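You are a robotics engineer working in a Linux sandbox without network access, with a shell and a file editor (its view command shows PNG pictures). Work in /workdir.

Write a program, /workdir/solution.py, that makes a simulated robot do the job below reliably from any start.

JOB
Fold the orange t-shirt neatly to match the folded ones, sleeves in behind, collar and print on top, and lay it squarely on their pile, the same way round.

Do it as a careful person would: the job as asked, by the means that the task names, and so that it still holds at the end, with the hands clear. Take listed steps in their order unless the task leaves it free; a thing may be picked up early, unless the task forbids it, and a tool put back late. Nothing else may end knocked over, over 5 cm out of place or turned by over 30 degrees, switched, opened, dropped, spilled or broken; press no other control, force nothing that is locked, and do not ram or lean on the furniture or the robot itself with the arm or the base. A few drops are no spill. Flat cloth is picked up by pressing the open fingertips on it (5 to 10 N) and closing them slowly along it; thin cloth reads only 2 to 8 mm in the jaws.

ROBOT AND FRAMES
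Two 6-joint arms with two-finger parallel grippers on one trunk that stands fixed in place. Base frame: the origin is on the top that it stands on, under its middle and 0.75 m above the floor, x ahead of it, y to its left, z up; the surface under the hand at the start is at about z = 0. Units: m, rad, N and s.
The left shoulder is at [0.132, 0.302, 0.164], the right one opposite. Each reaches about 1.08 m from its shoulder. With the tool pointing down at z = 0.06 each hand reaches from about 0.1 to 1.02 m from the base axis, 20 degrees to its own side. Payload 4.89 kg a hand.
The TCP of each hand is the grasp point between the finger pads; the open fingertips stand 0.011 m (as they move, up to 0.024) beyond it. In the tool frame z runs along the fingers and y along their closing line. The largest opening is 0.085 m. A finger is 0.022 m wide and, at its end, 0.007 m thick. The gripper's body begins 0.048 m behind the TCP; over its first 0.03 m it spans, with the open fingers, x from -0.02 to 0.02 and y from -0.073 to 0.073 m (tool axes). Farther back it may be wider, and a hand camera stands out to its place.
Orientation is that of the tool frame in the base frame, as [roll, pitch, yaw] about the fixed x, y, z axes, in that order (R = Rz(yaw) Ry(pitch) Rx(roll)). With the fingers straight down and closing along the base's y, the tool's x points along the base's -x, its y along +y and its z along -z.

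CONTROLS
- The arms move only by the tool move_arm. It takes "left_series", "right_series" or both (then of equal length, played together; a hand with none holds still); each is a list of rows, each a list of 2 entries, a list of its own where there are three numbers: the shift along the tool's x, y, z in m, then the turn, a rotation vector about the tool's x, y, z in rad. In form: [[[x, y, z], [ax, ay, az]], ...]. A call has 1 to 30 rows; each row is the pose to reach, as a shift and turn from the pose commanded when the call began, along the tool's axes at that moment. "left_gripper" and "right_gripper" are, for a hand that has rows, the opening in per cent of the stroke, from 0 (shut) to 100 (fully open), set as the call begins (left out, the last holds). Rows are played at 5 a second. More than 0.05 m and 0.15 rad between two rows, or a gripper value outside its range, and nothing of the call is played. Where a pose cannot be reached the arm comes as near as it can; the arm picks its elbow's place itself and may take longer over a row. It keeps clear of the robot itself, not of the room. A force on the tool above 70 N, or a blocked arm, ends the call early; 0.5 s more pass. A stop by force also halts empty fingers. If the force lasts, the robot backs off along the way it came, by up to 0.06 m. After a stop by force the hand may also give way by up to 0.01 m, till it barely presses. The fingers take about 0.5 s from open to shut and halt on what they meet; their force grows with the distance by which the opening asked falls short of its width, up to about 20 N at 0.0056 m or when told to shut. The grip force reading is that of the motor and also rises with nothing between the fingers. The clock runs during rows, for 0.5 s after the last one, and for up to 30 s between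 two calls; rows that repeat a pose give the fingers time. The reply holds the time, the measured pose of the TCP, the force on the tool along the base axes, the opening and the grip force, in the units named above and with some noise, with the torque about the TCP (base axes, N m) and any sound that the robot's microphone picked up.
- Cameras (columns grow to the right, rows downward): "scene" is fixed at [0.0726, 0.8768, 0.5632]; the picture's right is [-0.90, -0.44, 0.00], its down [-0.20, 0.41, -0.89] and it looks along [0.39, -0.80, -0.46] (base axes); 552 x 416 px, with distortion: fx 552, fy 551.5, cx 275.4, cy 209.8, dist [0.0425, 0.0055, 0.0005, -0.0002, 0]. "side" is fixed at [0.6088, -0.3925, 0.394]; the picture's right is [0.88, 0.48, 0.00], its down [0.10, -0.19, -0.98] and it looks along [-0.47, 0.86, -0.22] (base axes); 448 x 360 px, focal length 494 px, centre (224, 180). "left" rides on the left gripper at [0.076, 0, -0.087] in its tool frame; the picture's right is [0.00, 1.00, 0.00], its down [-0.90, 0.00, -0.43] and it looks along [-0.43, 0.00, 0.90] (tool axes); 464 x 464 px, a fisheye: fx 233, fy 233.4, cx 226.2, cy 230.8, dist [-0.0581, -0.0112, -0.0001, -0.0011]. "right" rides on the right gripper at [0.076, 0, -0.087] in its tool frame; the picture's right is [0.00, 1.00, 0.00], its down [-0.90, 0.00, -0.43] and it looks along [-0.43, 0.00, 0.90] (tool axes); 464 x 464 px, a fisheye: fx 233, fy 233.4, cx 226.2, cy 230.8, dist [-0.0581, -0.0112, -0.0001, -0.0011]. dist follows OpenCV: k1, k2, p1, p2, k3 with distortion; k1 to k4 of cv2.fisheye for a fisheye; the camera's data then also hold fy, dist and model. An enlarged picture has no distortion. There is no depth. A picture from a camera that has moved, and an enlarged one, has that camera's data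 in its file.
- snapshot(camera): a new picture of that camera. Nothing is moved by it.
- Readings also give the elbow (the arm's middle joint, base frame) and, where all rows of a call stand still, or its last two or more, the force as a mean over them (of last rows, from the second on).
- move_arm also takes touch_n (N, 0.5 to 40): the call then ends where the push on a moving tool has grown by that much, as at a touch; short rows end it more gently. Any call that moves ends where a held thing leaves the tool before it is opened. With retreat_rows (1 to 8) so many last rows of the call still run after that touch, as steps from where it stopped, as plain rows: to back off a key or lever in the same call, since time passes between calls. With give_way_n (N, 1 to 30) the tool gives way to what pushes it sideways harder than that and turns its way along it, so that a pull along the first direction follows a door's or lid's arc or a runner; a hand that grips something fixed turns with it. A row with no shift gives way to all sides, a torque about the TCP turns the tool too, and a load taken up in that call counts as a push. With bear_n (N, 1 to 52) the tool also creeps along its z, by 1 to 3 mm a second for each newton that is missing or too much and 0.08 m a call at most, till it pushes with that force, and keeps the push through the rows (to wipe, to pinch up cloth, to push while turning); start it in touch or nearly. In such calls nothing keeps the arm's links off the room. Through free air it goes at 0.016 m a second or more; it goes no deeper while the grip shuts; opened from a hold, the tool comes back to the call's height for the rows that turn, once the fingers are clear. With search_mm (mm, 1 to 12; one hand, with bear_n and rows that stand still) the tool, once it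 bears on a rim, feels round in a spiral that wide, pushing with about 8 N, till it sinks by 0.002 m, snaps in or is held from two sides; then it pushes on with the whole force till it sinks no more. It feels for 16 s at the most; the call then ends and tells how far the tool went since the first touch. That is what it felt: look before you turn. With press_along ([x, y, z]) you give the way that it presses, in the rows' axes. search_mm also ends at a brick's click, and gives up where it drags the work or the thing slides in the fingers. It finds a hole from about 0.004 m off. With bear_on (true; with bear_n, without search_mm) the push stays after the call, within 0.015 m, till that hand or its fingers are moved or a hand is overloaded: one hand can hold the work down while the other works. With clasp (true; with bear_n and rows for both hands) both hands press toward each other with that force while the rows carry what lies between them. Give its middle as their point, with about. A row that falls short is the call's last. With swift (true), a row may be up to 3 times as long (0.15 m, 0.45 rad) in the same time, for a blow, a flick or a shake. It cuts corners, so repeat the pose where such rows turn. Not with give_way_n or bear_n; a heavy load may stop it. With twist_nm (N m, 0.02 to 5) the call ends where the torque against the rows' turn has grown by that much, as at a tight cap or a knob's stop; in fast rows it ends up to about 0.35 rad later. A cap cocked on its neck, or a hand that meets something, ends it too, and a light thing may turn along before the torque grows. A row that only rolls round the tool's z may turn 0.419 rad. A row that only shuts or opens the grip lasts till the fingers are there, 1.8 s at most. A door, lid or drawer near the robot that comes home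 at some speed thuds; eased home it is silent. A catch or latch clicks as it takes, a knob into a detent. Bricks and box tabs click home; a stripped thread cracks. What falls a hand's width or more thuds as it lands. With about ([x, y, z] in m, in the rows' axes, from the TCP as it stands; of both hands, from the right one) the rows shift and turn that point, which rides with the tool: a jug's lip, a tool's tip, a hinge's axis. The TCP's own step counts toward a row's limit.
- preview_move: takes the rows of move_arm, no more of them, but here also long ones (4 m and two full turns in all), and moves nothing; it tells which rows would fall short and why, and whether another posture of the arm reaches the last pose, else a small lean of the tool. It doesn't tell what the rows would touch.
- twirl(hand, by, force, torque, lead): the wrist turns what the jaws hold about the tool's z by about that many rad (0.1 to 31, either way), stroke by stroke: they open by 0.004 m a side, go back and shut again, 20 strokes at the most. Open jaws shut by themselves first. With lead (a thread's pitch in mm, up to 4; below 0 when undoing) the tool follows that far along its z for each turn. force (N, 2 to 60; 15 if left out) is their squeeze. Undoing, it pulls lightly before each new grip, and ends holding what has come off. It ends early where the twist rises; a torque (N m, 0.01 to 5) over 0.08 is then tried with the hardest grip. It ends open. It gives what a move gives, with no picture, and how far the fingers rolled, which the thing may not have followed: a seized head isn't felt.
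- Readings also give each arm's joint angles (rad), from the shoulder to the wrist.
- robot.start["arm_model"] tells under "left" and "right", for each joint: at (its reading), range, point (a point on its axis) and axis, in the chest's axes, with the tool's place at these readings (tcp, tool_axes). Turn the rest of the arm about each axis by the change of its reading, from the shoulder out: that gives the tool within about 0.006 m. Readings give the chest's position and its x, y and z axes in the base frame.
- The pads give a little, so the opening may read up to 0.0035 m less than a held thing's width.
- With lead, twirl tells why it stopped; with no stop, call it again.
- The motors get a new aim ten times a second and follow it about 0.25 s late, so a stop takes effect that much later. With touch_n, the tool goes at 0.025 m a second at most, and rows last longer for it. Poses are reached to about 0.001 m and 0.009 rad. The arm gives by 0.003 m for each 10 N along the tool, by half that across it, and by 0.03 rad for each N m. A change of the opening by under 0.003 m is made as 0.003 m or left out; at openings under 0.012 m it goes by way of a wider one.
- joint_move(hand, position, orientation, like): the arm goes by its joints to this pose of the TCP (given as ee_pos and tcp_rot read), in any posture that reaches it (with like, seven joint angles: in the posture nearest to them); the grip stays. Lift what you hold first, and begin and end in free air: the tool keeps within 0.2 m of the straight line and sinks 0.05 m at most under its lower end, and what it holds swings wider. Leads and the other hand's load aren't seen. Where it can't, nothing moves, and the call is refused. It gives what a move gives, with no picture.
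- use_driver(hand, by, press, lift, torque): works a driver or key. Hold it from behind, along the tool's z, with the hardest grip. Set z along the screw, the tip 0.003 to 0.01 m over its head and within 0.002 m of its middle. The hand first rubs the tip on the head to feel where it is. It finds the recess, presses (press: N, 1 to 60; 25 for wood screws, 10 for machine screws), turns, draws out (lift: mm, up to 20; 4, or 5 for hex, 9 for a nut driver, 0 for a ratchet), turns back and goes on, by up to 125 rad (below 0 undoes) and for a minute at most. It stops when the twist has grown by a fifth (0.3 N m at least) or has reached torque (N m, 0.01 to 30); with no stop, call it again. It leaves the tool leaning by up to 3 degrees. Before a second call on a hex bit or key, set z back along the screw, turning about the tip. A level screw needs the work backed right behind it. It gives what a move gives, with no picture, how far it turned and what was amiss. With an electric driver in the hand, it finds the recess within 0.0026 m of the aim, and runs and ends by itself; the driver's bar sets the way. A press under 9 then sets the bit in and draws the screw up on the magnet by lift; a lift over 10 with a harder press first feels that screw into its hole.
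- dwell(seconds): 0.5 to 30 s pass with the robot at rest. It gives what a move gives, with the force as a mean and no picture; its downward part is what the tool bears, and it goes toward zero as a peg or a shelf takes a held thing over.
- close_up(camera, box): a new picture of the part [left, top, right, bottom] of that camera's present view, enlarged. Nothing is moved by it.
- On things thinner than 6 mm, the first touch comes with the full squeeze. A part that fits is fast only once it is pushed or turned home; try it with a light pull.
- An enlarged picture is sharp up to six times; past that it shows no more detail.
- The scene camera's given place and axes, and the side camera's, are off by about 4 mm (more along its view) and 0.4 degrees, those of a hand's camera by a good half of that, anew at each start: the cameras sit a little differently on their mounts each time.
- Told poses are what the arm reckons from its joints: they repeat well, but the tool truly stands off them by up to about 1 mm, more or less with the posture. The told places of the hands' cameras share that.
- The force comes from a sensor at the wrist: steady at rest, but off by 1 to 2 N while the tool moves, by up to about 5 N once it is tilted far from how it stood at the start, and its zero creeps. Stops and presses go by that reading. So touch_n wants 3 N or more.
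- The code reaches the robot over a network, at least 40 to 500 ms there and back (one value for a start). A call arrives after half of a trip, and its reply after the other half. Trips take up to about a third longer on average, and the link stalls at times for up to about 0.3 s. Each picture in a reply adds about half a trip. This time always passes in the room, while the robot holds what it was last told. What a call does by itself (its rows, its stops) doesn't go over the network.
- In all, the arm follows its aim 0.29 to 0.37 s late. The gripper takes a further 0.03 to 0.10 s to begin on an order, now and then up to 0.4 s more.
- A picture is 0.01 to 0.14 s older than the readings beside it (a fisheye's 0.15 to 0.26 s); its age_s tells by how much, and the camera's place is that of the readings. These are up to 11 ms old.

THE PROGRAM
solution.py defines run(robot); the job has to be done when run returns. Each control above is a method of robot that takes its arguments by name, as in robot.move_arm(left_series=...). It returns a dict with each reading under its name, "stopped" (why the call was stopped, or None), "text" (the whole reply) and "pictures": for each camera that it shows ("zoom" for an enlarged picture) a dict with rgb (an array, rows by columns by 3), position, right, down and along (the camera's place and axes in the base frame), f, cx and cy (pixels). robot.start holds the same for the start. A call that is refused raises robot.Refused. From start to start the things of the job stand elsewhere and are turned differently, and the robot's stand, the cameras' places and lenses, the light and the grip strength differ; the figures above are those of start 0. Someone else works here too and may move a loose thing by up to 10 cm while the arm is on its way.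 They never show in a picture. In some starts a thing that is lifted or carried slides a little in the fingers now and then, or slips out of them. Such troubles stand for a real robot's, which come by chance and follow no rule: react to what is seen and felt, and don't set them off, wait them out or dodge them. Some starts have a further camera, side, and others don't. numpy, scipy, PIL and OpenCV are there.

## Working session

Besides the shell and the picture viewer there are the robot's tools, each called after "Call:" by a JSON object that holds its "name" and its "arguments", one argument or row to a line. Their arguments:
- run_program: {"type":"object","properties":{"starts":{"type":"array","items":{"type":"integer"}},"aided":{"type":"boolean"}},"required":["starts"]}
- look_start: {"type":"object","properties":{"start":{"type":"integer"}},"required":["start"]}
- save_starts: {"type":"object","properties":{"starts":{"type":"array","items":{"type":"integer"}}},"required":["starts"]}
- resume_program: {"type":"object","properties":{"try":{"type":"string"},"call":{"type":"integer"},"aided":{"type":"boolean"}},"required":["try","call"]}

Start 0 reads:
t: 0.0
left_ee_pos: [0.4583, 0.506, 0.2886]
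left_tcp_rot: [-3.141, 0.0, -3.14]
left_force: [0.0, 0.0, 0.0]
left_ft_torque: [0.0, 0.0, 0.0]
left_opening: 0.0852
left_gripper_force: 0.0
left_joint angles: [-0.548, -0.25, 0.0, 1.936, 1.686, 1.571, -0.546]
left_elbow: [-0.026, 0.3589, 0.5759]
right_ee_pos: [0.3876, 0.0284, 0.3693]
right_tcp_rot: [3.14, 0.0, -3.14]
right_force: [0.0, 0.0, 0.0]
right_ft_torque: [0.0, 0.0, 0.0]
right_opening: 0.0852
right_gripper_force: 0.1
right_joint angles: [0.696, 0.112, 0.0, 1.396, 1.508, 1.571, 0.695]
right_elbow: [0.092, -0.3839, 0.5861]
chest position: [0.0, -0.0001, 0.1638]
chest axes: [[1.0, 0.0, 0.0], [0.0, 1.0, 0.0], [0.0, 0.0, 1.0]]
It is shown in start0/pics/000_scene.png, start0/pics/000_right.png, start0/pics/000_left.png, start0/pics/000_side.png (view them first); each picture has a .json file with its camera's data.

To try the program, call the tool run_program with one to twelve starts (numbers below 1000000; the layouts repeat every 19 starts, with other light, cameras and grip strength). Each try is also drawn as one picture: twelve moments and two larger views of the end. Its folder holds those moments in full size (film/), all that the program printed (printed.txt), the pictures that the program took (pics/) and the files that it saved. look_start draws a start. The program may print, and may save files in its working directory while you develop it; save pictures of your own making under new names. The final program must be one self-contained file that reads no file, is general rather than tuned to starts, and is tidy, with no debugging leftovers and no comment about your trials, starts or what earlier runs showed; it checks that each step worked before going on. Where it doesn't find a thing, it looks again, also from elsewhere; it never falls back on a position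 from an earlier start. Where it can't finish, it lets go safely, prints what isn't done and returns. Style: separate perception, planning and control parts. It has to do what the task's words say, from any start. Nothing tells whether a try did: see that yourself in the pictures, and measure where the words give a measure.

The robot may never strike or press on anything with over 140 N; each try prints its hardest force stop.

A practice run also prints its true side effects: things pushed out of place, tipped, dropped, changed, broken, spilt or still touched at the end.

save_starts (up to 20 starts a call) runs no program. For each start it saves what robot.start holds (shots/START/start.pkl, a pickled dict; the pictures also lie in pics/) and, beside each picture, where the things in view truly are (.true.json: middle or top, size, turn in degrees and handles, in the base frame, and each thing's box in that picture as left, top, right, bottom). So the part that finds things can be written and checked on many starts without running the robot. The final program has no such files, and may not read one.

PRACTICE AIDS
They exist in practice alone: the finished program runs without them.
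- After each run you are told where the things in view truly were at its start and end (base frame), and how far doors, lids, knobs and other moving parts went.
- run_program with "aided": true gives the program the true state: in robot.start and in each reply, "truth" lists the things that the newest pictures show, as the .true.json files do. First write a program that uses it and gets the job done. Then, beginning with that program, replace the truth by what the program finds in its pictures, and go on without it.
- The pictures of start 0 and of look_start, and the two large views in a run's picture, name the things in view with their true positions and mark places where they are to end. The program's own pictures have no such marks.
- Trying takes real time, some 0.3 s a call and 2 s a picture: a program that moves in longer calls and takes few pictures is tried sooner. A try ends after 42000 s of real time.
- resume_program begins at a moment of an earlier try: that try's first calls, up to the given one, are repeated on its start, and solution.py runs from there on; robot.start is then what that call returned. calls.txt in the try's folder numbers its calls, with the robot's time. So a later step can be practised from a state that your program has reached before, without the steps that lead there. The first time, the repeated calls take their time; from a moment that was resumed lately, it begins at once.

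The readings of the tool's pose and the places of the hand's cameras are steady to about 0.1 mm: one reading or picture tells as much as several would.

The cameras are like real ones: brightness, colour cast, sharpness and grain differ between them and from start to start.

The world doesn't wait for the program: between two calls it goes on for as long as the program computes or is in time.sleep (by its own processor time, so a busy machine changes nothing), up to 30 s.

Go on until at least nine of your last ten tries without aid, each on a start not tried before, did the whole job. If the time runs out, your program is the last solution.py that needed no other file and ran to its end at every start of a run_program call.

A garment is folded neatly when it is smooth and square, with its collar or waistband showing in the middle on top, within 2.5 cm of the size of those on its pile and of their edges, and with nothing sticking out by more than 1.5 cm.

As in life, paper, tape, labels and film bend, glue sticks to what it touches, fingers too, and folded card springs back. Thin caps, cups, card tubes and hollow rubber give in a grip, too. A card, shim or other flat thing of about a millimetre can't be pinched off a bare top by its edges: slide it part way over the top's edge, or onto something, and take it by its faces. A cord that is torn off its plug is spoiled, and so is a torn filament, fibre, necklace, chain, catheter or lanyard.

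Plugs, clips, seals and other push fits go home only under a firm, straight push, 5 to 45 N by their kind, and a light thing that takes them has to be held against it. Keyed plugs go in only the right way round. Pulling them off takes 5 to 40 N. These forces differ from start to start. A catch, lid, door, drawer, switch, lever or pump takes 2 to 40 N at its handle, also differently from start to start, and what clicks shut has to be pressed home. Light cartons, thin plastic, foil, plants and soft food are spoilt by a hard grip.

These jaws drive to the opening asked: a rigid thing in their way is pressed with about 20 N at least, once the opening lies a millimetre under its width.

```bash
cd /workdir; ls -laR . | head -50; cat start0/pics/*.json; nproc; free -g; python3 -c "import numpy, scipy, cv2, PIL; print(numpy.__version__, scipy.__version__, cv2.__version__, PIL.__version__)"; python3 --version; pip list 2>/dev/null
```

```text
.:
total 16
drwxr-xr-x  4 agent agent 4096 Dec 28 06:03 .
drwxr-xr-x 22 root  root  4096 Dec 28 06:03 ..
drwxr-xr-x  2 agent agent 4096 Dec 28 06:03 pics
drwxr-xr-x  3 agent agent 4096 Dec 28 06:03 start0

./pics:
total 8
drwxr-xr-x 2 agent agent 4096 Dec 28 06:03 .
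drwxr-xr-x 4 agent agent 4096 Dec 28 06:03 ..

./start0:
total 12
drwxr-xr-x 3 agent agent 4096 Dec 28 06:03 .
drwxr-xr-x 4 agent agent 4096 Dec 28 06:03 ..
drwxr-xr-x 2 agent agent 4096 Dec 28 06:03 pics

./start0/pics:
total 1080
drwxr-xr-x 2 agent agent   4096 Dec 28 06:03 .
drwxr-xr-x 3 agent agent   4096 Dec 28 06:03 ..
-rw-r--r-- 1 agent agent    275 Jan  1  1970 000_left.json
-rw-r--r-- 1 agent agent 285505 Jan  1  1970 000_left.png
-rw-r--r-- 1 agent agent    276 Jan  1  1970 000_right.json
-rw-r--r-- 1 agent agent 263639 Jan  1  1970 000_right.png
-rw-r--r-- 1 agent agent    277 Jan  1  1970 000_scene.json
-rw-r--r-- 1 agent agent 288704 Jan  1  1970 000_scene.png
-rw-r--r-- 1 agent agent    196 Jan  1  1970 000_side.json
-rw-r--r-- 1 agent agent 233681 Jan  1  1970 000_side.png
{"position": [0.3832, 0.5047, 0.3752], "right": [0.0003, 1.0, -0.0025], "down": [0.9029, 0.0008, 0.4298], "along": [0.4298, -0.0025, -0.9029], "f": 233.0, "cx": 226.2, "cy": 230.8, "fy": 233.4, "dist": [-0.0581, -0.0112, -0.0001, -0.0011], "model": "fisheye", "age_s": 0.177}{"position": [0.3115, 0.0279, 0.4565], "right": [-0.0002, 1.0, -0.0015], "down": [0.9027, 0.0008, 0.4302], "along": [0.4302, -0.0013, -0.9027], "f": 233.0, "cx": 226.2, "cy": 230.8, "fy": 233.4, "dist": [-0.0581, -0.0112, -0.0001, -0.0011], "model": "fisheye", "age_s": 0.184}{"position": [0.0726, 0.8768, 0.5632], "right": [-0.8968, -0.4424, 0.0], "down": [-0.2037, 0.4129, -0.8877], "along": [0.3927, -0.7961, -0.4604], "f": 552.0, "cx": 275.4, "cy": 209.8, "fy": 551.5, "dist": [0.0425, 0.0055, 0.0005, -0.0002, 0], "model": "radial", "age_s": 0.028}{"position": [0.6088, -0.3925, 0.394], "right": [0.8788, 0.4772, 0.0], "down": [0.1031, -0.1899, -0.9764], "along": [-0.4659, 0.858, -0.2161], "f": 494.5, "cx": 224.0, "cy":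 180.0, "age_s": 0.038}2
               total        used        free      shared  buff/cache   available
Mem:               3           0           3           0           0           3
Swap:              0           0           0
2.3.5 1.16.1 4.12.0 12.3.0
Python 3.13.15
```

View /workdir/start0/pics/000_scene.png

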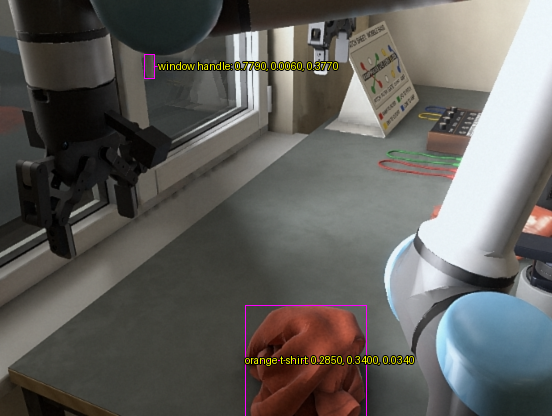

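View /workdir/start0/pics/000_right.png

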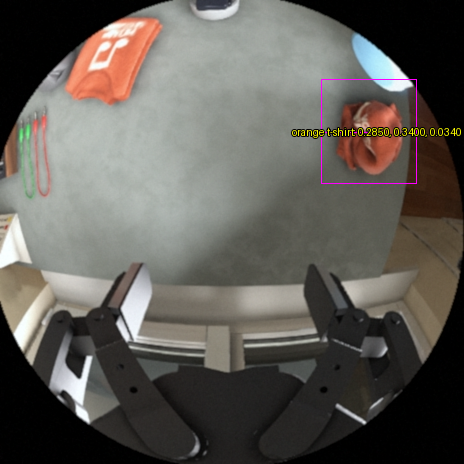

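View /workdir/start0/pics/000_left.png

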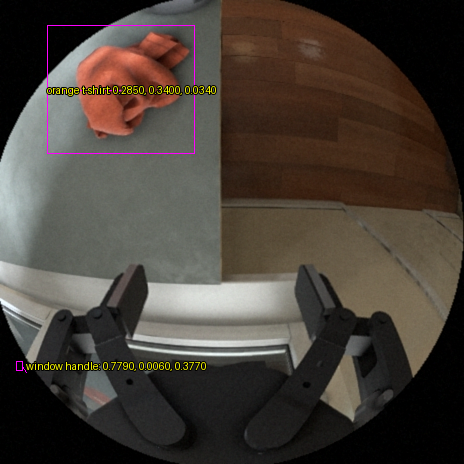

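View /workdir/start0/pics/000_side.png

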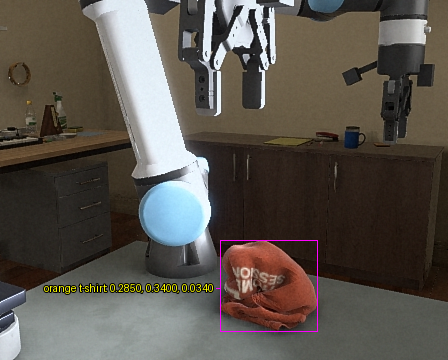

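Call:
{"name": "save_starts", "arguments": {
  "starts": [0,1,2,3,4,5,6,7,8,9,10,11,12,13,14,15,16,17,18]
}}

```text
shots/0: start.pkl, pics/000_scene.true.json, pics/000_right.true.json, pics/000_left.true.json, pics/000_side.true.json
shots/1: start.pkl, pics/000_scene.true.json, pics/000_right.true.json, pics/000_left.true.json, pics/000_side.true.json
shots/2: start.pkl, pics/000_scene.true.json, pics/000_right.true.json, pics/000_left.true.json, pics/000_side.true.json
shots/3: start.pkl, pics/000_scene.true.json, pics/000_right.true.json, pics/000_left.true.json, pics/000_side.true.json
shots/4: start.pkl, pics/000_scene.true.json, pics/000_right.true.json, pics/000_left.true.json, pics/000_side.true.json
shots/5: start.pkl, pics/000_scene.true.json, pics/000_right.true.json, pics/000_left.true.json, pics/000_side.true.json
shots/6: start.pkl, pics/000_scene.true.json, pics/000_right.true.json, pics/000_left.true.json, pics/000_side.true.json
shots/7: start.pkl, pics/000_scene.true.json, pics/000_right.true.json, pics/000_left.true.json, pics/000_side.true.json
shots/8: start.pkl, pics/000_scene.true.json, pics/000_right.true.json, pics/000_left.true.json, pics/000_side.true.json
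shots/9: start.pkl, pics/000_scene.true.json, pics/000_right.true.json, pics/000_left.true.json, pics/000_side.true.json
shots/10: start.pkl, pics/000_scene.true.json, pics/000_right.true.json, pics/000_left.true.json, pics/000_side.true.json
shots/11: start.pkl, pics/000_scene.true.json, pics/000_right.true.json, pics/000_left.true.json, pics/000_side.true.json
shots/12: start.pkl, pics/000_scene.true.json, pics/000_right.true.json, pics/000_left.true.json, pics/000_side.true.json
shots/13: start.pkl, pics/000_scene.true.json, pics/000_right.true.json, pics/000_left.true.json, pics/000_side.true.json
shots/14: start.pkl, pics/000_scene.true.json, pics/000_right.true.json, pics/000_left.true.json, pics/000_side.true.json
shots/15: start.pkl, pics/000_scene.true.json, pics/000_right.true.json, pics/000_left.true.json, pics/000_side.true.json
shots/16: start.pkl, pics/000_scene.true.json, pics/000_right.true.json, pics/000_left.true.json, pics/000_side.true.json
shots/17: start.pkl, pics/000_scene.true.json, pics/000_right.true.json, pics/000_left.true.json, pics/000_side.true.json
shots/18: start.pkl, pics/000_scene.true.json, pics/000_right.true.json, pics/000_left.true.json, pics/000_side.true.json
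```

```bash
cd /workdir; mkdir -p tools viz; cat > tools/montage.py <<'EOF'
import sys, cv2, numpy as np
def montage(imgs, cols, w=None, labels=None):
    if w is None: w=max(i.shape[1] for i in imgs)
    out=[]
    for k,i in enumerate(imgs):
        s=w/i.shape[1]
        i=cv2.resize(i,(w,int(round(i.shape[0]*s))),interpolation=cv2.INTER_AREA if s<1 else cv2.INTER_CUBIC)
        if i.ndim==2: i=cv2.cvtColor(i,cv2.COLOR_GRAY2BGR)
        if labels is not None:
            cv2.putText(i,str(labels[k]),(3,16),0,0.55,(0,0,0),3); cv2.putText(i,str(labels[k]),(3,16),0,0.55,(0,255,255),1)
        out.append(i)
    h=max(i.shape[0] for i in out)
    rows=(len(out)+cols-1)//cols
    M=np.zeros((rows*h,cols*w,3),np.uint8)
    for k,i in enumerate(out):
        r,c=divmod(k,cols); M[r*h:r*h+i.shape[0],c*w:(c+1)*w]=i
    return M
if __name__=='__main__':
    out,cols,w=sys.argv[1],int(sys.argv[2]),int(sys.argv[3])
    fs=sys.argv[4:]
    cv2.imwrite(out,montage([cv2.imread(f) for f in fs],cols,w,['/'.join(f.split('/')[-3:]).replace('/pics','').replace('.png','')[-30:] for f in fs]))
EOF
for c in scene right left; do python3 tools/montage.py viz/all_$c.png 5 390 $(for i in $(seq 0 18); do echo shots/$i/pics/000_$c.png; done); done; for i in $(seq 0 18); do echo $i; cat shots/$i/pics/*.true.json | tr -d '\n ' | cut -c1-900; echo; done
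```

```text
0
{"time_s":0.0,"things":[{"name":"oranget-shirt","centre":[0.285,0.34,0.034],"corners":[[0.237,0.27,0.008],[0.349,0.259,0.011],[0.326,0.431,0.007],[0.214,0.434,0.003]],"top_z":0.113,"own_corners":[[0.365,0.335,0.001],[0.293,0.332,0.001],[0.243,0.441,0.001],[0.331,0.273,0.001]],"lies_open":0.18,"neck":[0.206,0.361,0.01],"box":[47,25,194,153]},{"name":"windowhandle","centre":[0.779,0.006,0.377],"handles":[[0.771,0.006,0.338]],"moves":"turns","axis":[-1.0,0.0,0.0],"pivot":[0.813,0.006,0.418],"now":0.0,"shut_open":[0.0,90.0],"box":[16,361,22,370]}]}{"time_s":0.0,"things":[{"name":"oranget-shirt","centre":[0.285,0.34,0.034],"corners":[[0.237,0.27,0.008],[0.349,0.259,0.011],[0.326,0.431,0.007],[0.214,0.434,0.003]],"top_z":0.113,"own_corners":[[0.365,0.335,0.001],[0.293,0.332,0.001],[0.243,0.441,0.001],[0.331,0.273,0.001]],"lies_open":0.18,"neck":[0.206,0.361,0.01],"box":[321,79,416,183]},{"name

1
{"time_s":0.0,"things":[{"name":"oranget-shirt","centre":[0.376,0.096,0.034],"corners":[[0.367,0.214,0.003],[0.297,0.064,0.008],[0.385,-0.007,0.011],[0.46,0.15,0.007]],"top_z":0.113,"own_corners":[[0.44,0.049,0.001],[0.378,0.085,0.001],[0.396,0.204,0.001],[0.378,0.015,0.001]],"lies_open":0.18,"neck":[0.32,0.157,0.01],"box":[17,107,107,200]}]}{"time_s":0.0,"things":[{"name":"oranget-shirt","centre":[0.376,0.096,0.034],"corners":[[0.367,0.214,0.003],[0.297,0.064,0.008],[0.385,-0.007,0.011],[0.46,0.15,0.007]],"top_z":0.113,"own_corners":[[0.44,0.049,0.001],[0.378,0.085,0.001],[0.396,0.204,0.001],[0.378,0.015,0.001]],"lies_open":0.18,"neck":[0.32,0.157,0.01],"box":[183,65,335,175]}]}{"time_s":0.0,"things":[{"name":"oranget-shirt","centre":[0.376,0.096,0.034],"corners":[[0.367,0.214,0.003],[0.297,0.064,0.008],[0.385,-0.007,0.011],[0.46,0.15,0.007]],"top_z":0.113,"own_corners":[[0.44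,0.049,0.0

2
{"time_s":0.0,"things":[{"name":"oranget-shirt","centre":[0.333,0.105,0.034],"corners":[[0.328,0.223,0.002],[0.256,0.07,0.008],[0.346,0.003,0.011],[0.415,0.162,0.007]],"top_z":0.113,"own_corners":[[0.399,0.06,0.001],[0.335,0.094,0.001],[0.349,0.213,0.001],[0.338,0.024,0.001]],"lies_open":0.18,"neck":[0.275,0.164,0.009],"box":[-10,90,56,190]}]}{"time_s":0.0,"things":[{"name":"oranget-shirt","centre":[0.333,0.105,0.034],"corners":[[0.328,0.223,0.002],[0.256,0.07,0.008],[0.346,0.003,0.011],[0.415,0.162,0.007]],"top_z":0.113,"own_corners":[[0.399,0.06,0.001],[0.335,0.094,0.001],[0.349,0.213,0.001],[0.338,0.024,0.001]],"lies_open":0.18,"neck":[0.275,0.164,0.009],"box":[208,3,357,110]}]}{"time_s":0.0,"things":[{"name":"oranget-shirt","centre":[0.333,0.105,0.034],"corners":[[0.328,0.223,0.002],[0.256,0.07,0.008],[0.346,0.003,0.011],[0.415,0.162,0.007]],"top_z":0.113,"own_corners":[[0.399,0.06,0

3
{"time_s":0.0,"things":[{"name":"oranget-shirt","centre":[0.36,0.197,0.034],"corners":[[0.275,0.186,0.008],[0.341,0.095,0.011],[0.454,0.227,0.007],[0.381,0.313,0.003]],"top_z":0.113,"own_corners":[[0.409,0.135,0.001],[0.359,0.186,0.001],[0.407,0.296,0.001],[0.34,0.118,0.001]],"lies_open":0.18,"neck":[0.322,0.27,0.01],"box":[12,44,127,166]}]}{"time_s":0.0,"things":[{"name":"oranget-shirt","centre":[0.36,0.197,0.034],"corners":[[0.275,0.186,0.008],[0.341,0.095,0.011],[0.454,0.227,0.007],[0.381,0.313,0.003]],"top_z":0.113,"own_corners":[[0.409,0.135,0.001],[0.359,0.186,0.001],[0.407,0.296,0.001],[0.34,0.118,0.001]],"lies_open":0.18,"neck":[0.322,0.27,0.01],"box":[261,109,372,207]}]}{"time_s":0.0,"things":[{"name":"oranget-shirt","centre":[0.36,0.197,0.034],"corners":[[0.275,0.186,0.008],[0.341,0.095,0.011],[0.454,0.227,0.007],[0.381,0.313,0.003]],"top_z":0.113,"own_corners":[[0.409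,0.135,0.

4
{"time_s":0.0,"things":[{"name":"oranget-shirt","centre":[0.344,0.172,0.034],"corners":[[0.262,0.15,0.008],[0.339,0.068,0.01],[0.435,0.213,0.007],[0.352,0.289,0.003]],"top_z":0.113,"own_corners":[[0.401,0.116,0.001],[0.345,0.16,0.001],[0.379,0.275,0.001],[0.335,0.091,0.001]],"lies_open":0.18,"neck":[0.298,0.24,0.01],"box":[25,89,131,196]},{"name":"windowhandle","centre":[0.414,-0.334,0.377],"handles":[[0.408,-0.329,0.338]],"moves":"turns","axis":[-0.71,0.71,0.0],"pivot":[0.438,-0.359,0.418],"now":0.0,"shut_open":[0.0,90.0]}]}{"time_s":0.0,"things":[{"name":"oranget-shirt","centre":[0.344,0.172,0.034],"corners":[[0.262,0.15,0.008],[0.339,0.068,0.01],[0.435,0.213,0.007],[0.352,0.289,0.003]],"top_z":0.113,"own_corners":[[0.401,0.116,0.001],[0.345,0.16,0.001],[0.379,0.275,0.001],[0.335,0.091,0.001]],"lies_open":0.18,"neck":[0.298,0.24,0.01],"box":[255,103,364,195]},{"name":"windowhandle","ce

5
{"time_s":0.0,"things":[{"name":"oranget-shirt","centre":[0.396,0.334,0.034],"corners":[[0.287,0.379,0.003],[0.389,0.249,0.008],[0.492,0.296,0.011],[0.385,0.433,0.007]],"top_z":0.113,"own_corners":[[0.467,0.37,0.001],[0.406,0.331,0.001],[0.308,0.4,0.001],[0.469,0.3,0.001]],"lies_open":0.18,"neck":[0.316,0.312,0.01],"box":[78,131,185,250]}]}{"time_s":0.0,"things":[{"name":"oranget-shirt","centre":[0.396,0.334,0.034],"corners":[[0.287,0.379,0.003],[0.389,0.249,0.008],[0.492,0.296,0.011],[0.385,0.433,0.007]],"top_z":0.113,"own_corners":[[0.467,0.37,0.001],[0.406,0.331,0.001],[0.308,0.4,0.001],[0.469,0.3,0.001]],"lies_open":0.18,"neck":[0.316,0.312,0.01],"box":[324,124,397,225]}]}{"time_s":0.0,"things":[{"name":"oranget-shirt","centre":[0.396,0.334,0.034],"corners":[[0.287,0.379,0.003],[0.389,0.249,0.008],[0.492,0.296,0.011],[0.385,0.433,0.007]],"top_z":0.113,"own_corners":[[0.467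,0.37,0.001

6
{"time_s":0.0,"things":[{"name":"oranget-shirt","centre":[0.302,0.142,0.034],"corners":[[0.217,0.134,0.008],[0.28,0.041,0.011],[0.398,0.168,0.007],[0.329,0.256,0.003]],"top_z":0.113,"own_corners":[[0.349,0.077,0.001],[0.301,0.131,0.001],[0.353,0.238,0.001],[0.28,0.064,0.001]],"lies_open":0.18,"neck":[0.267,0.217,0.01],"box":[29,52,147,170]},{"name":"windowhandle","centre":[0.414,-0.405,0.377],"handles":[[0.408,-0.4,0.338]],"moves":"turns","axis":[-0.71,0.71,0.0],"pivot":[0.438,-0.429,0.418],"now":0.0,"shut_open":[0.0,90.0]}]}{"time_s":0.0,"things":[{"name":"oranget-shirt","centre":[0.302,0.142,0.034],"corners":[[0.217,0.134,0.008],[0.28,0.041,0.011],[0.398,0.168,0.007],[0.329,0.256,0.003]],"top_z":0.113,"own_corners":[[0.349,0.077,0.001],[0.301,0.131,0.001],[0.353,0.238,0.001],[0.28,0.064,0.001]],"lies_open":0.18,"neck":[0.267,0.217,0.01],"box":[227,83,340,177]},{"name":"windowhandle","c

7
{"time_s":0.0,"things":[{"name":"oranget-shirt","centre":[0.245,0.155,0.034],"corners":[[0.162,0.135,0.008],[0.239,0.052,0.01],[0.335,0.196,0.007],[0.253,0.273,0.003]],"top_z":0.113,"own_corners":[[0.301,0.099,0.001],[0.245,0.144,0.001],[0.28,0.259,0.001],[0.235,0.075,0.001]],"lies_open":0.18,"neck":[0.198,0.224,0.01],"box":[-8,53,89,179]}]}{"time_s":0.0,"things":[{"name":"oranget-shirt","centre":[0.245,0.155,0.034],"corners":[[0.162,0.135,0.008],[0.239,0.052,0.01],[0.335,0.196,0.007],[0.253,0.273,0.003]],"top_z":0.113,"own_corners":[[0.301,0.099,0.001],[0.245,0.144,0.001],[0.28,0.259,0.001],[0.235,0.075,0.001]],"lies_open":0.18,"neck":[0.198,0.224,0.01],"box":[218,-6,376,116]}]}{"time_s":0.0,"things":[{"name":"oranget-shirt","centre":[0.245,0.155,0.034],"corners":[[0.162,0.135,0.008],[0.239,0.052,0.01],[0.335,0.196,0.007],[0.253,0.273,0.003]],"top_z":0.113,"own_corners":[[0.301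,0.099,0.

8
{"time_s":0.0,"things":[{"name":"oranget-shirt","centre":[0.34,0.191,0.034],"corners":[[0.256,0.181,0.008],[0.32,0.089,0.011],[0.436,0.219,0.007],[0.372,0.305,0.002]],"top_z":0.113,"own_corners":[[0.389,0.128,0.001],[0.34,0.18,0.001],[0.389,0.289,0.001],[0.32,0.112,0.001]],"lies_open":0.18,"neck":[0.304,0.265,0.009],"box":[7,13,139,144]},{"name":"windowhandle","centre":[0.414,-0.405,0.377],"handles":[[0.408,-0.4,0.338]],"moves":"turns","axis":[-0.71,0.71,0.0],"pivot":[0.438,-0.429,0.418],"now":0.0,"shut_open":[0.0,90.0]}]}{"time_s":0.0,"things":[{"name":"oranget-shirt","centre":[0.34,0.191,0.034],"corners":[[0.256,0.181,0.008],[0.32,0.089,0.011],[0.436,0.219,0.007],[0.372,0.305,0.002]],"top_z":0.113,"own_corners":[[0.389,0.128,0.001],[0.34,0.18,0.001],[0.389,0.289,0.001],[0.32,0.112,0.001]],"lies_open":0.18,"neck":[0.304,0.265,0.009],"box":[254,99,369,199]},{"name":"windowhandle","centre

9
{"time_s":0.0,"things":[{"name":"oranget-shirt","centre":[0.306,0.127,0.034],"corners":[[0.221,0.125,0.008],[0.277,0.028,0.011],[0.404,0.147,0.007],[0.34,0.24,0.003]],"top_z":0.113,"own_corners":[[0.349,0.06,0.001],[0.304,0.116,0.001],[0.363,0.22,0.001],[0.279,0.051,0.001]],"lies_open":0.18,"neck":[0.276,0.204,0.009],"box":[1,73,94,185]}]}{"time_s":0.0,"things":[{"name":"oranget-shirt","centre":[0.306,0.127,0.034],"corners":[[0.221,0.125,0.008],[0.277,0.028,0.011],[0.404,0.147,0.007],[0.34,0.24,0.003]],"top_z":0.113,"own_corners":[[0.349,0.06,0.001],[0.304,0.116,0.001],[0.363,0.22,0.001],[0.279,0.051,0.001]],"lies_open":0.18,"neck":[0.276,0.204,0.009],"box":[236,86,349,183]}]}{"time_s":0.0,"things":[{"name":"oranget-shirt","centre":[0.306,0.127,0.034],"corners":[[0.221,0.125,0.008],[0.277,0.028,0.011],[0.404,0.147,0.007],[0.34,0.24,0.003]],"top_z":0.113,"own_corners":[[0.349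,0.06,0.001],

10
{"time_s":0.0,"things":[{"name":"oranget-shirt","centre":[0.331,0.11,0.034],"corners":[[0.326,0.228,0.004],[0.251,0.081,0.008],[0.337,0.007,0.01],[0.417,0.161,0.007]],"top_z":0.113,"own_corners":[[0.394,0.061,0.001],[0.333,0.099,0.001],[0.355,0.217,0.001],[0.331,0.029,0.001]],"lies_open":0.18,"neck":[0.278,0.173,0.01],"box":[7,108,95,204]},{"name":"windowhandle","centre":[0.414,-0.405,0.377],"handles":[[0.408,-0.4,0.338]],"moves":"turns","axis":[-0.71,0.71,0.0],"pivot":[0.438,-0.429,0.418],"now":0.0,"shut_open":[0.0,90.0]}]}{"time_s":0.0,"things":[{"name":"oranget-shirt","centre":[0.331,0.11,0.034],"corners":[[0.326,0.228,0.004],[0.251,0.081,0.008],[0.337,0.007,0.01],[0.417,0.161,0.007]],"top_z":0.113,"own_corners":[[0.394,0.061,0.001],[0.333,0.099,0.001],[0.355,0.217,0.001],[0.331,0.029,0.001]],"lies_open":0.18,"neck":[0.278,0.173,0.01],"box":[235,6,373,115]},{"name":"windowhandle","cen

11
{"time_s":0.0,"things":[{"name":"oranget-shirt","centre":[0.32,0.118,0.034],"corners":[[0.234,0.118,0.008],[0.288,0.02,0.011],[0.417,0.136,0.007],[0.356,0.23,0.003]],"top_z":0.113,"own_corners":[[0.361,0.05,0.001],[0.318,0.107,0.001],[0.379,0.21,0.001],[0.291,0.042,0.001]],"lies_open":0.18,"neck":[0.292,0.196,0.01],"box":[21,106,109,203]},{"name":"windowhandle","centre":[0.414,-0.405,0.377],"handles":[[0.408,-0.4,0.338]],"moves":"turns","axis":[-0.71,0.71,0.0],"pivot":[0.438,-0.429,0.418],"now":0.0,"shut_open":[0.0,90.0]}]}{"time_s":0.0,"things":[{"name":"oranget-shirt","centre":[0.32,0.118,0.034],"corners":[[0.234,0.118,0.008],[0.288,0.02,0.011],[0.417,0.136,0.007],[0.356,0.23,0.003]],"top_z":0.113,"own_corners":[[0.361,0.05,0.001],[0.318,0.107,0.001],[0.379,0.21,0.001],[0.291,0.042,0.001]],"lies_open":0.18,"neck":[0.292,0.196,0.01],"box":[222,27,368,154]},{"name":"windowhandle","centre

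12
{"time_s":0.0,"things":[{"name":"oranget-shirt","centre":[0.449,0.492,0.034],"corners":[[0.352,0.558,0.003],[0.425,0.41,0.008],[0.535,0.434,0.011],[0.46,0.59,0.007]],"top_z":0.113,"own_corners":[[0.526,0.512,0.001],[0.459,0.487,0.001],[0.378,0.575,0.001],[0.514,0.442,0.001]],"lies_open":0.18,"neck":[0.367,0.487,0.01],"box":[197,117,295,224]},{"name":"foldedoranget-shirt","centre":[0.185,-0.069,0.031],"size":[0.189,0.229,0.021],"yaw":-89.0,"tilt":0,"foot_top_z":[0.021,0.042],"box":[-3,35,83,155]},{"name":"foldedoranget-shirt","centre":[0.193,-0.067,0.01],"size":[0.189,0.229,0.021],"yaw":-90.0,"tilt":0,"foot_top_z":[-0.002,0.022],"box":[10,39,84,147]}]}{"time_s":0.0,"things":[{"name":"oranget-shirt","centre":[0.449,0.492,0.034],"corners":[[0.352,0.558,0.003],[0.425,0.41,0.008],[0.535,0.434,0.011],[0.46,0.59,0.007]],"top_z":0.113,"own_corners":[[0.526,0.512,0.001],[0.459,0.487,0.001],[0.378

13
{"time_s":0.0,"things":[{"name":"oranget-shirt","centre":[0.273,0.338,0.034],"corners":[[0.171,0.397,0.002],[0.26,0.253,0.008],[0.366,0.292,0.011],[0.27,0.437,0.007]],"top_z":0.113,"own_corners":[[0.346,0.368,0.001],[0.283,0.334,0.001],[0.19,0.41,0.001],[0.344,0.298,0.001]],"lies_open":0.18,"neck":[0.192,0.321,0.01],"box":[62,29,203,163]},{"name":"windowhandle","centre":[0.779,0.006,0.377],"handles":[[0.771,0.006,0.338]],"moves":"turns","axis":[-1.0,0.0,0.0],"pivot":[0.813,0.006,0.418],"now":0.0,"shut_open":[0.0,90.0],"box":[14,358,46,398]}]}{"time_s":0.0,"things":[{"name":"oranget-shirt","centre":[0.273,0.338,0.034],"corners":[[0.171,0.397,0.002],[0.26,0.253,0.008],[0.366,0.292,0.011],[0.27,0.437,0.007]],"top_z":0.113,"own_corners":[[0.346,0.368,0.001],[0.283,0.334,0.001],[0.19,0.41,0.001],[0.344,0.298,0.001]],"lies_open":0.18,"neck":[0.192,0.321,0.01],"box":[298,28,407,149]},{"name":"w

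14
{"time_s":0.0,"things":[{"name":"oranget-shirt","centre":[0.335,0.188,0.034],"corners":[[0.252,0.166,0.008],[0.33,0.085,0.011],[0.424,0.231,0.007],[0.348,0.305,0.002]],"top_z":0.113,"own_corners":[[0.392,0.133,0.001],[0.335,0.177,0.001],[0.368,0.293,0.001],[0.326,0.108,0.001]],"lies_open":0.18,"neck":[0.287,0.256,0.01],"box":[13,87,108,189]}]}{"time_s":0.0,"things":[{"name":"oranget-shirt","centre":[0.335,0.188,0.034],"corners":[[0.252,0.166,0.008],[0.33,0.085,0.011],[0.424,0.231,0.007],[0.348,0.305,0.002]],"top_z":0.113,"own_corners":[[0.392,0.133,0.001],[0.335,0.177,0.001],[0.368,0.293,0.001],[0.326,0.108,0.001]],"lies_open":0.18,"neck":[0.287,0.256,0.01],"box":[271,9,408,131]}]}{"time_s":0.0,"things":[{"name":"oranget-shirt","centre":[0.335,0.188,0.034],"corners":[[0.252,0.166,0.008],[0.33,0.085,0.011],[0.424,0.231,0.007],[0.348,0.305,0.002]],"top_z":0.113,"own_corners":[[0.392,0.133,

15
{"time_s":0.0,"things":[{"name":"oranget-shirt","centre":[0.347,0.184,0.034],"corners":[[0.263,0.17,0.008],[0.333,0.081,0.011],[0.44,0.218,0.007],[0.364,0.3,0.003]],"top_z":0.113,"own_corners":[[0.399,0.123,0.001],[0.347,0.173,0.001],[0.39,0.284,0.001],[0.331,0.104,0.001]],"lies_open":0.18,"neck":[0.306,0.256,0.01],"box":[9,93,92,188]},{"name":"windowhandle","centre":[0.414,-0.334,0.377],"handles":[[0.408,-0.329,0.338]],"moves":"turns","axis":[-0.71,0.71,0.0],"pivot":[0.438,-0.359,0.418],"now":0.0,"shut_open":[0.0,90.0]}]}{"time_s":0.0,"things":[{"name":"oranget-shirt","centre":[0.347,0.184,0.034],"corners":[[0.263,0.17,0.008],[0.333,0.081,0.011],[0.44,0.218,0.007],[0.364,0.3,0.003]],"top_z":0.113,"own_corners":[[0.399,0.123,0.001],[0.347,0.173,0.001],[0.39,0.284,0.001],[0.331,0.104,0.001]],"lies_open":0.18,"neck":[0.306,0.256,0.01],"box":[260,54,385,166]},{"name":"windowhandle","centre"

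16
{"time_s":0.0,"things":[{"name":"oranget-shirt","centre":[0.318,0.357,0.034],"corners":[[0.226,0.431,0.003],[0.288,0.277,0.008],[0.399,0.293,0.011],[0.336,0.455,0.007]],"top_z":0.113,"own_corners":[[0.397,0.371,0.001],[0.327,0.351,0.001],[0.253,0.445,0.001],[0.379,0.303,0.001]],"lies_open":0.18,"neck":[0.236,0.358,0.01],"box":[79,77,213,210]},{"name":"windowhandle","centre":[0.779,0.006,0.377],"handles":[[0.771,0.006,0.338]],"moves":"turns","axis":[-1.0,0.0,0.0],"pivot":[0.813,0.006,0.418],"now":0.0,"shut_open":[0.0,90.0]}]}{"time_s":0.0,"things":[{"name":"oranget-shirt","centre":[0.318,0.357,0.034],"corners":[[0.226,0.431,0.003],[0.288,0.277,0.008],[0.399,0.293,0.011],[0.336,0.455,0.007]],"top_z":0.113,"own_corners":[[0.397,0.371,0.001],[0.327,0.351,0.001],[0.253,0.445,0.001],[0.379,0.303,0.001]],"lies_open":0.18,"neck":[0.236,0.358,0.01],"box":[322,90,408,196]},{"name":"windowhandle","

17
{"time_s":0.0,"things":[{"name":"oranget-shirt","centre":[0.318,0.128,0.034],"corners":[[0.283,0.24,0.003],[0.249,0.079,0.008],[0.35,0.029,0.011],[0.388,0.199,0.007]],"top_z":0.113,"own_corners":[[0.391,0.096,0.001],[0.323,0.118,0.001],[0.313,0.237,0.001],[0.338,0.049,0.001]],"lies_open":0.18,"neck":[0.25,0.175,0.01],"box":[15,97,110,199]},{"name":"windowhandle","centre":[0.343,-0.405,0.377],"handles":[[0.337,-0.4,0.338]],"moves":"turns","axis":[-0.71,0.71,0.0],"pivot":[0.367,-0.429,0.418],"now":0.0,"shut_open":[0.0,90.0]}]}{"time_s":0.0,"things":[{"name":"oranget-shirt","centre":[0.318,0.128,0.034],"corners":[[0.283,0.24,0.003],[0.249,0.079,0.008],[0.35,0.029,0.011],[0.388,0.199,0.007]],"top_z":0.113,"own_corners":[[0.391,0.096,0.001],[0.323,0.118,0.001],[0.313,0.237,0.001],[0.338,0.049,0.001]],"lies_open":0.18,"neck":[0.25,0.175,0.01],"box":[236,41,363,148]},{"name":"windowhandle","cen

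18
{"time_s":0.0,"things":[{"name":"oranget-shirt","centre":[0.329,0.118,0.034],"corners":[[0.316,0.235,0.003],[0.251,0.083,0.008],[0.341,0.015,0.011],[0.411,0.174,0.007]],"top_z":0.113,"own_corners":[[0.394,0.073,0.001],[0.331,0.107,0.001],[0.345,0.226,0.001],[0.333,0.037,0.001]],"lies_open":0.18,"neck":[0.271,0.177,0.01],"box":[10,89,101,190]},{"name":"windowhandle","centre":[0.414,-0.405,0.377],"handles":[[0.408,-0.4,0.338]],"moves":"turns","axis":[-0.71,0.71,0.0],"pivot":[0.438,-0.429,0.418],"now":0.0,"shut_open":[0.0,90.0]}]}{"time_s":0.0,"things":[{"name":"oranget-shirt","centre":[0.329,0.118,0.034],"corners":[[0.316,0.235,0.003],[0.251,0.083,0.008],[0.341,0.015,0.011],[0.411,0.174,0.007]],"top_z":0.113,"own_corners":[[0.394,0.073,0.001],[0.331,0.107,0.001],[0.345,0.226,0.001],[0.333,0.037,0.001]],"lies_open":0.18,"neck":[0.271,0.177,0.01],"box":[230,0,374,111]},{"name":"windowhandle"
```

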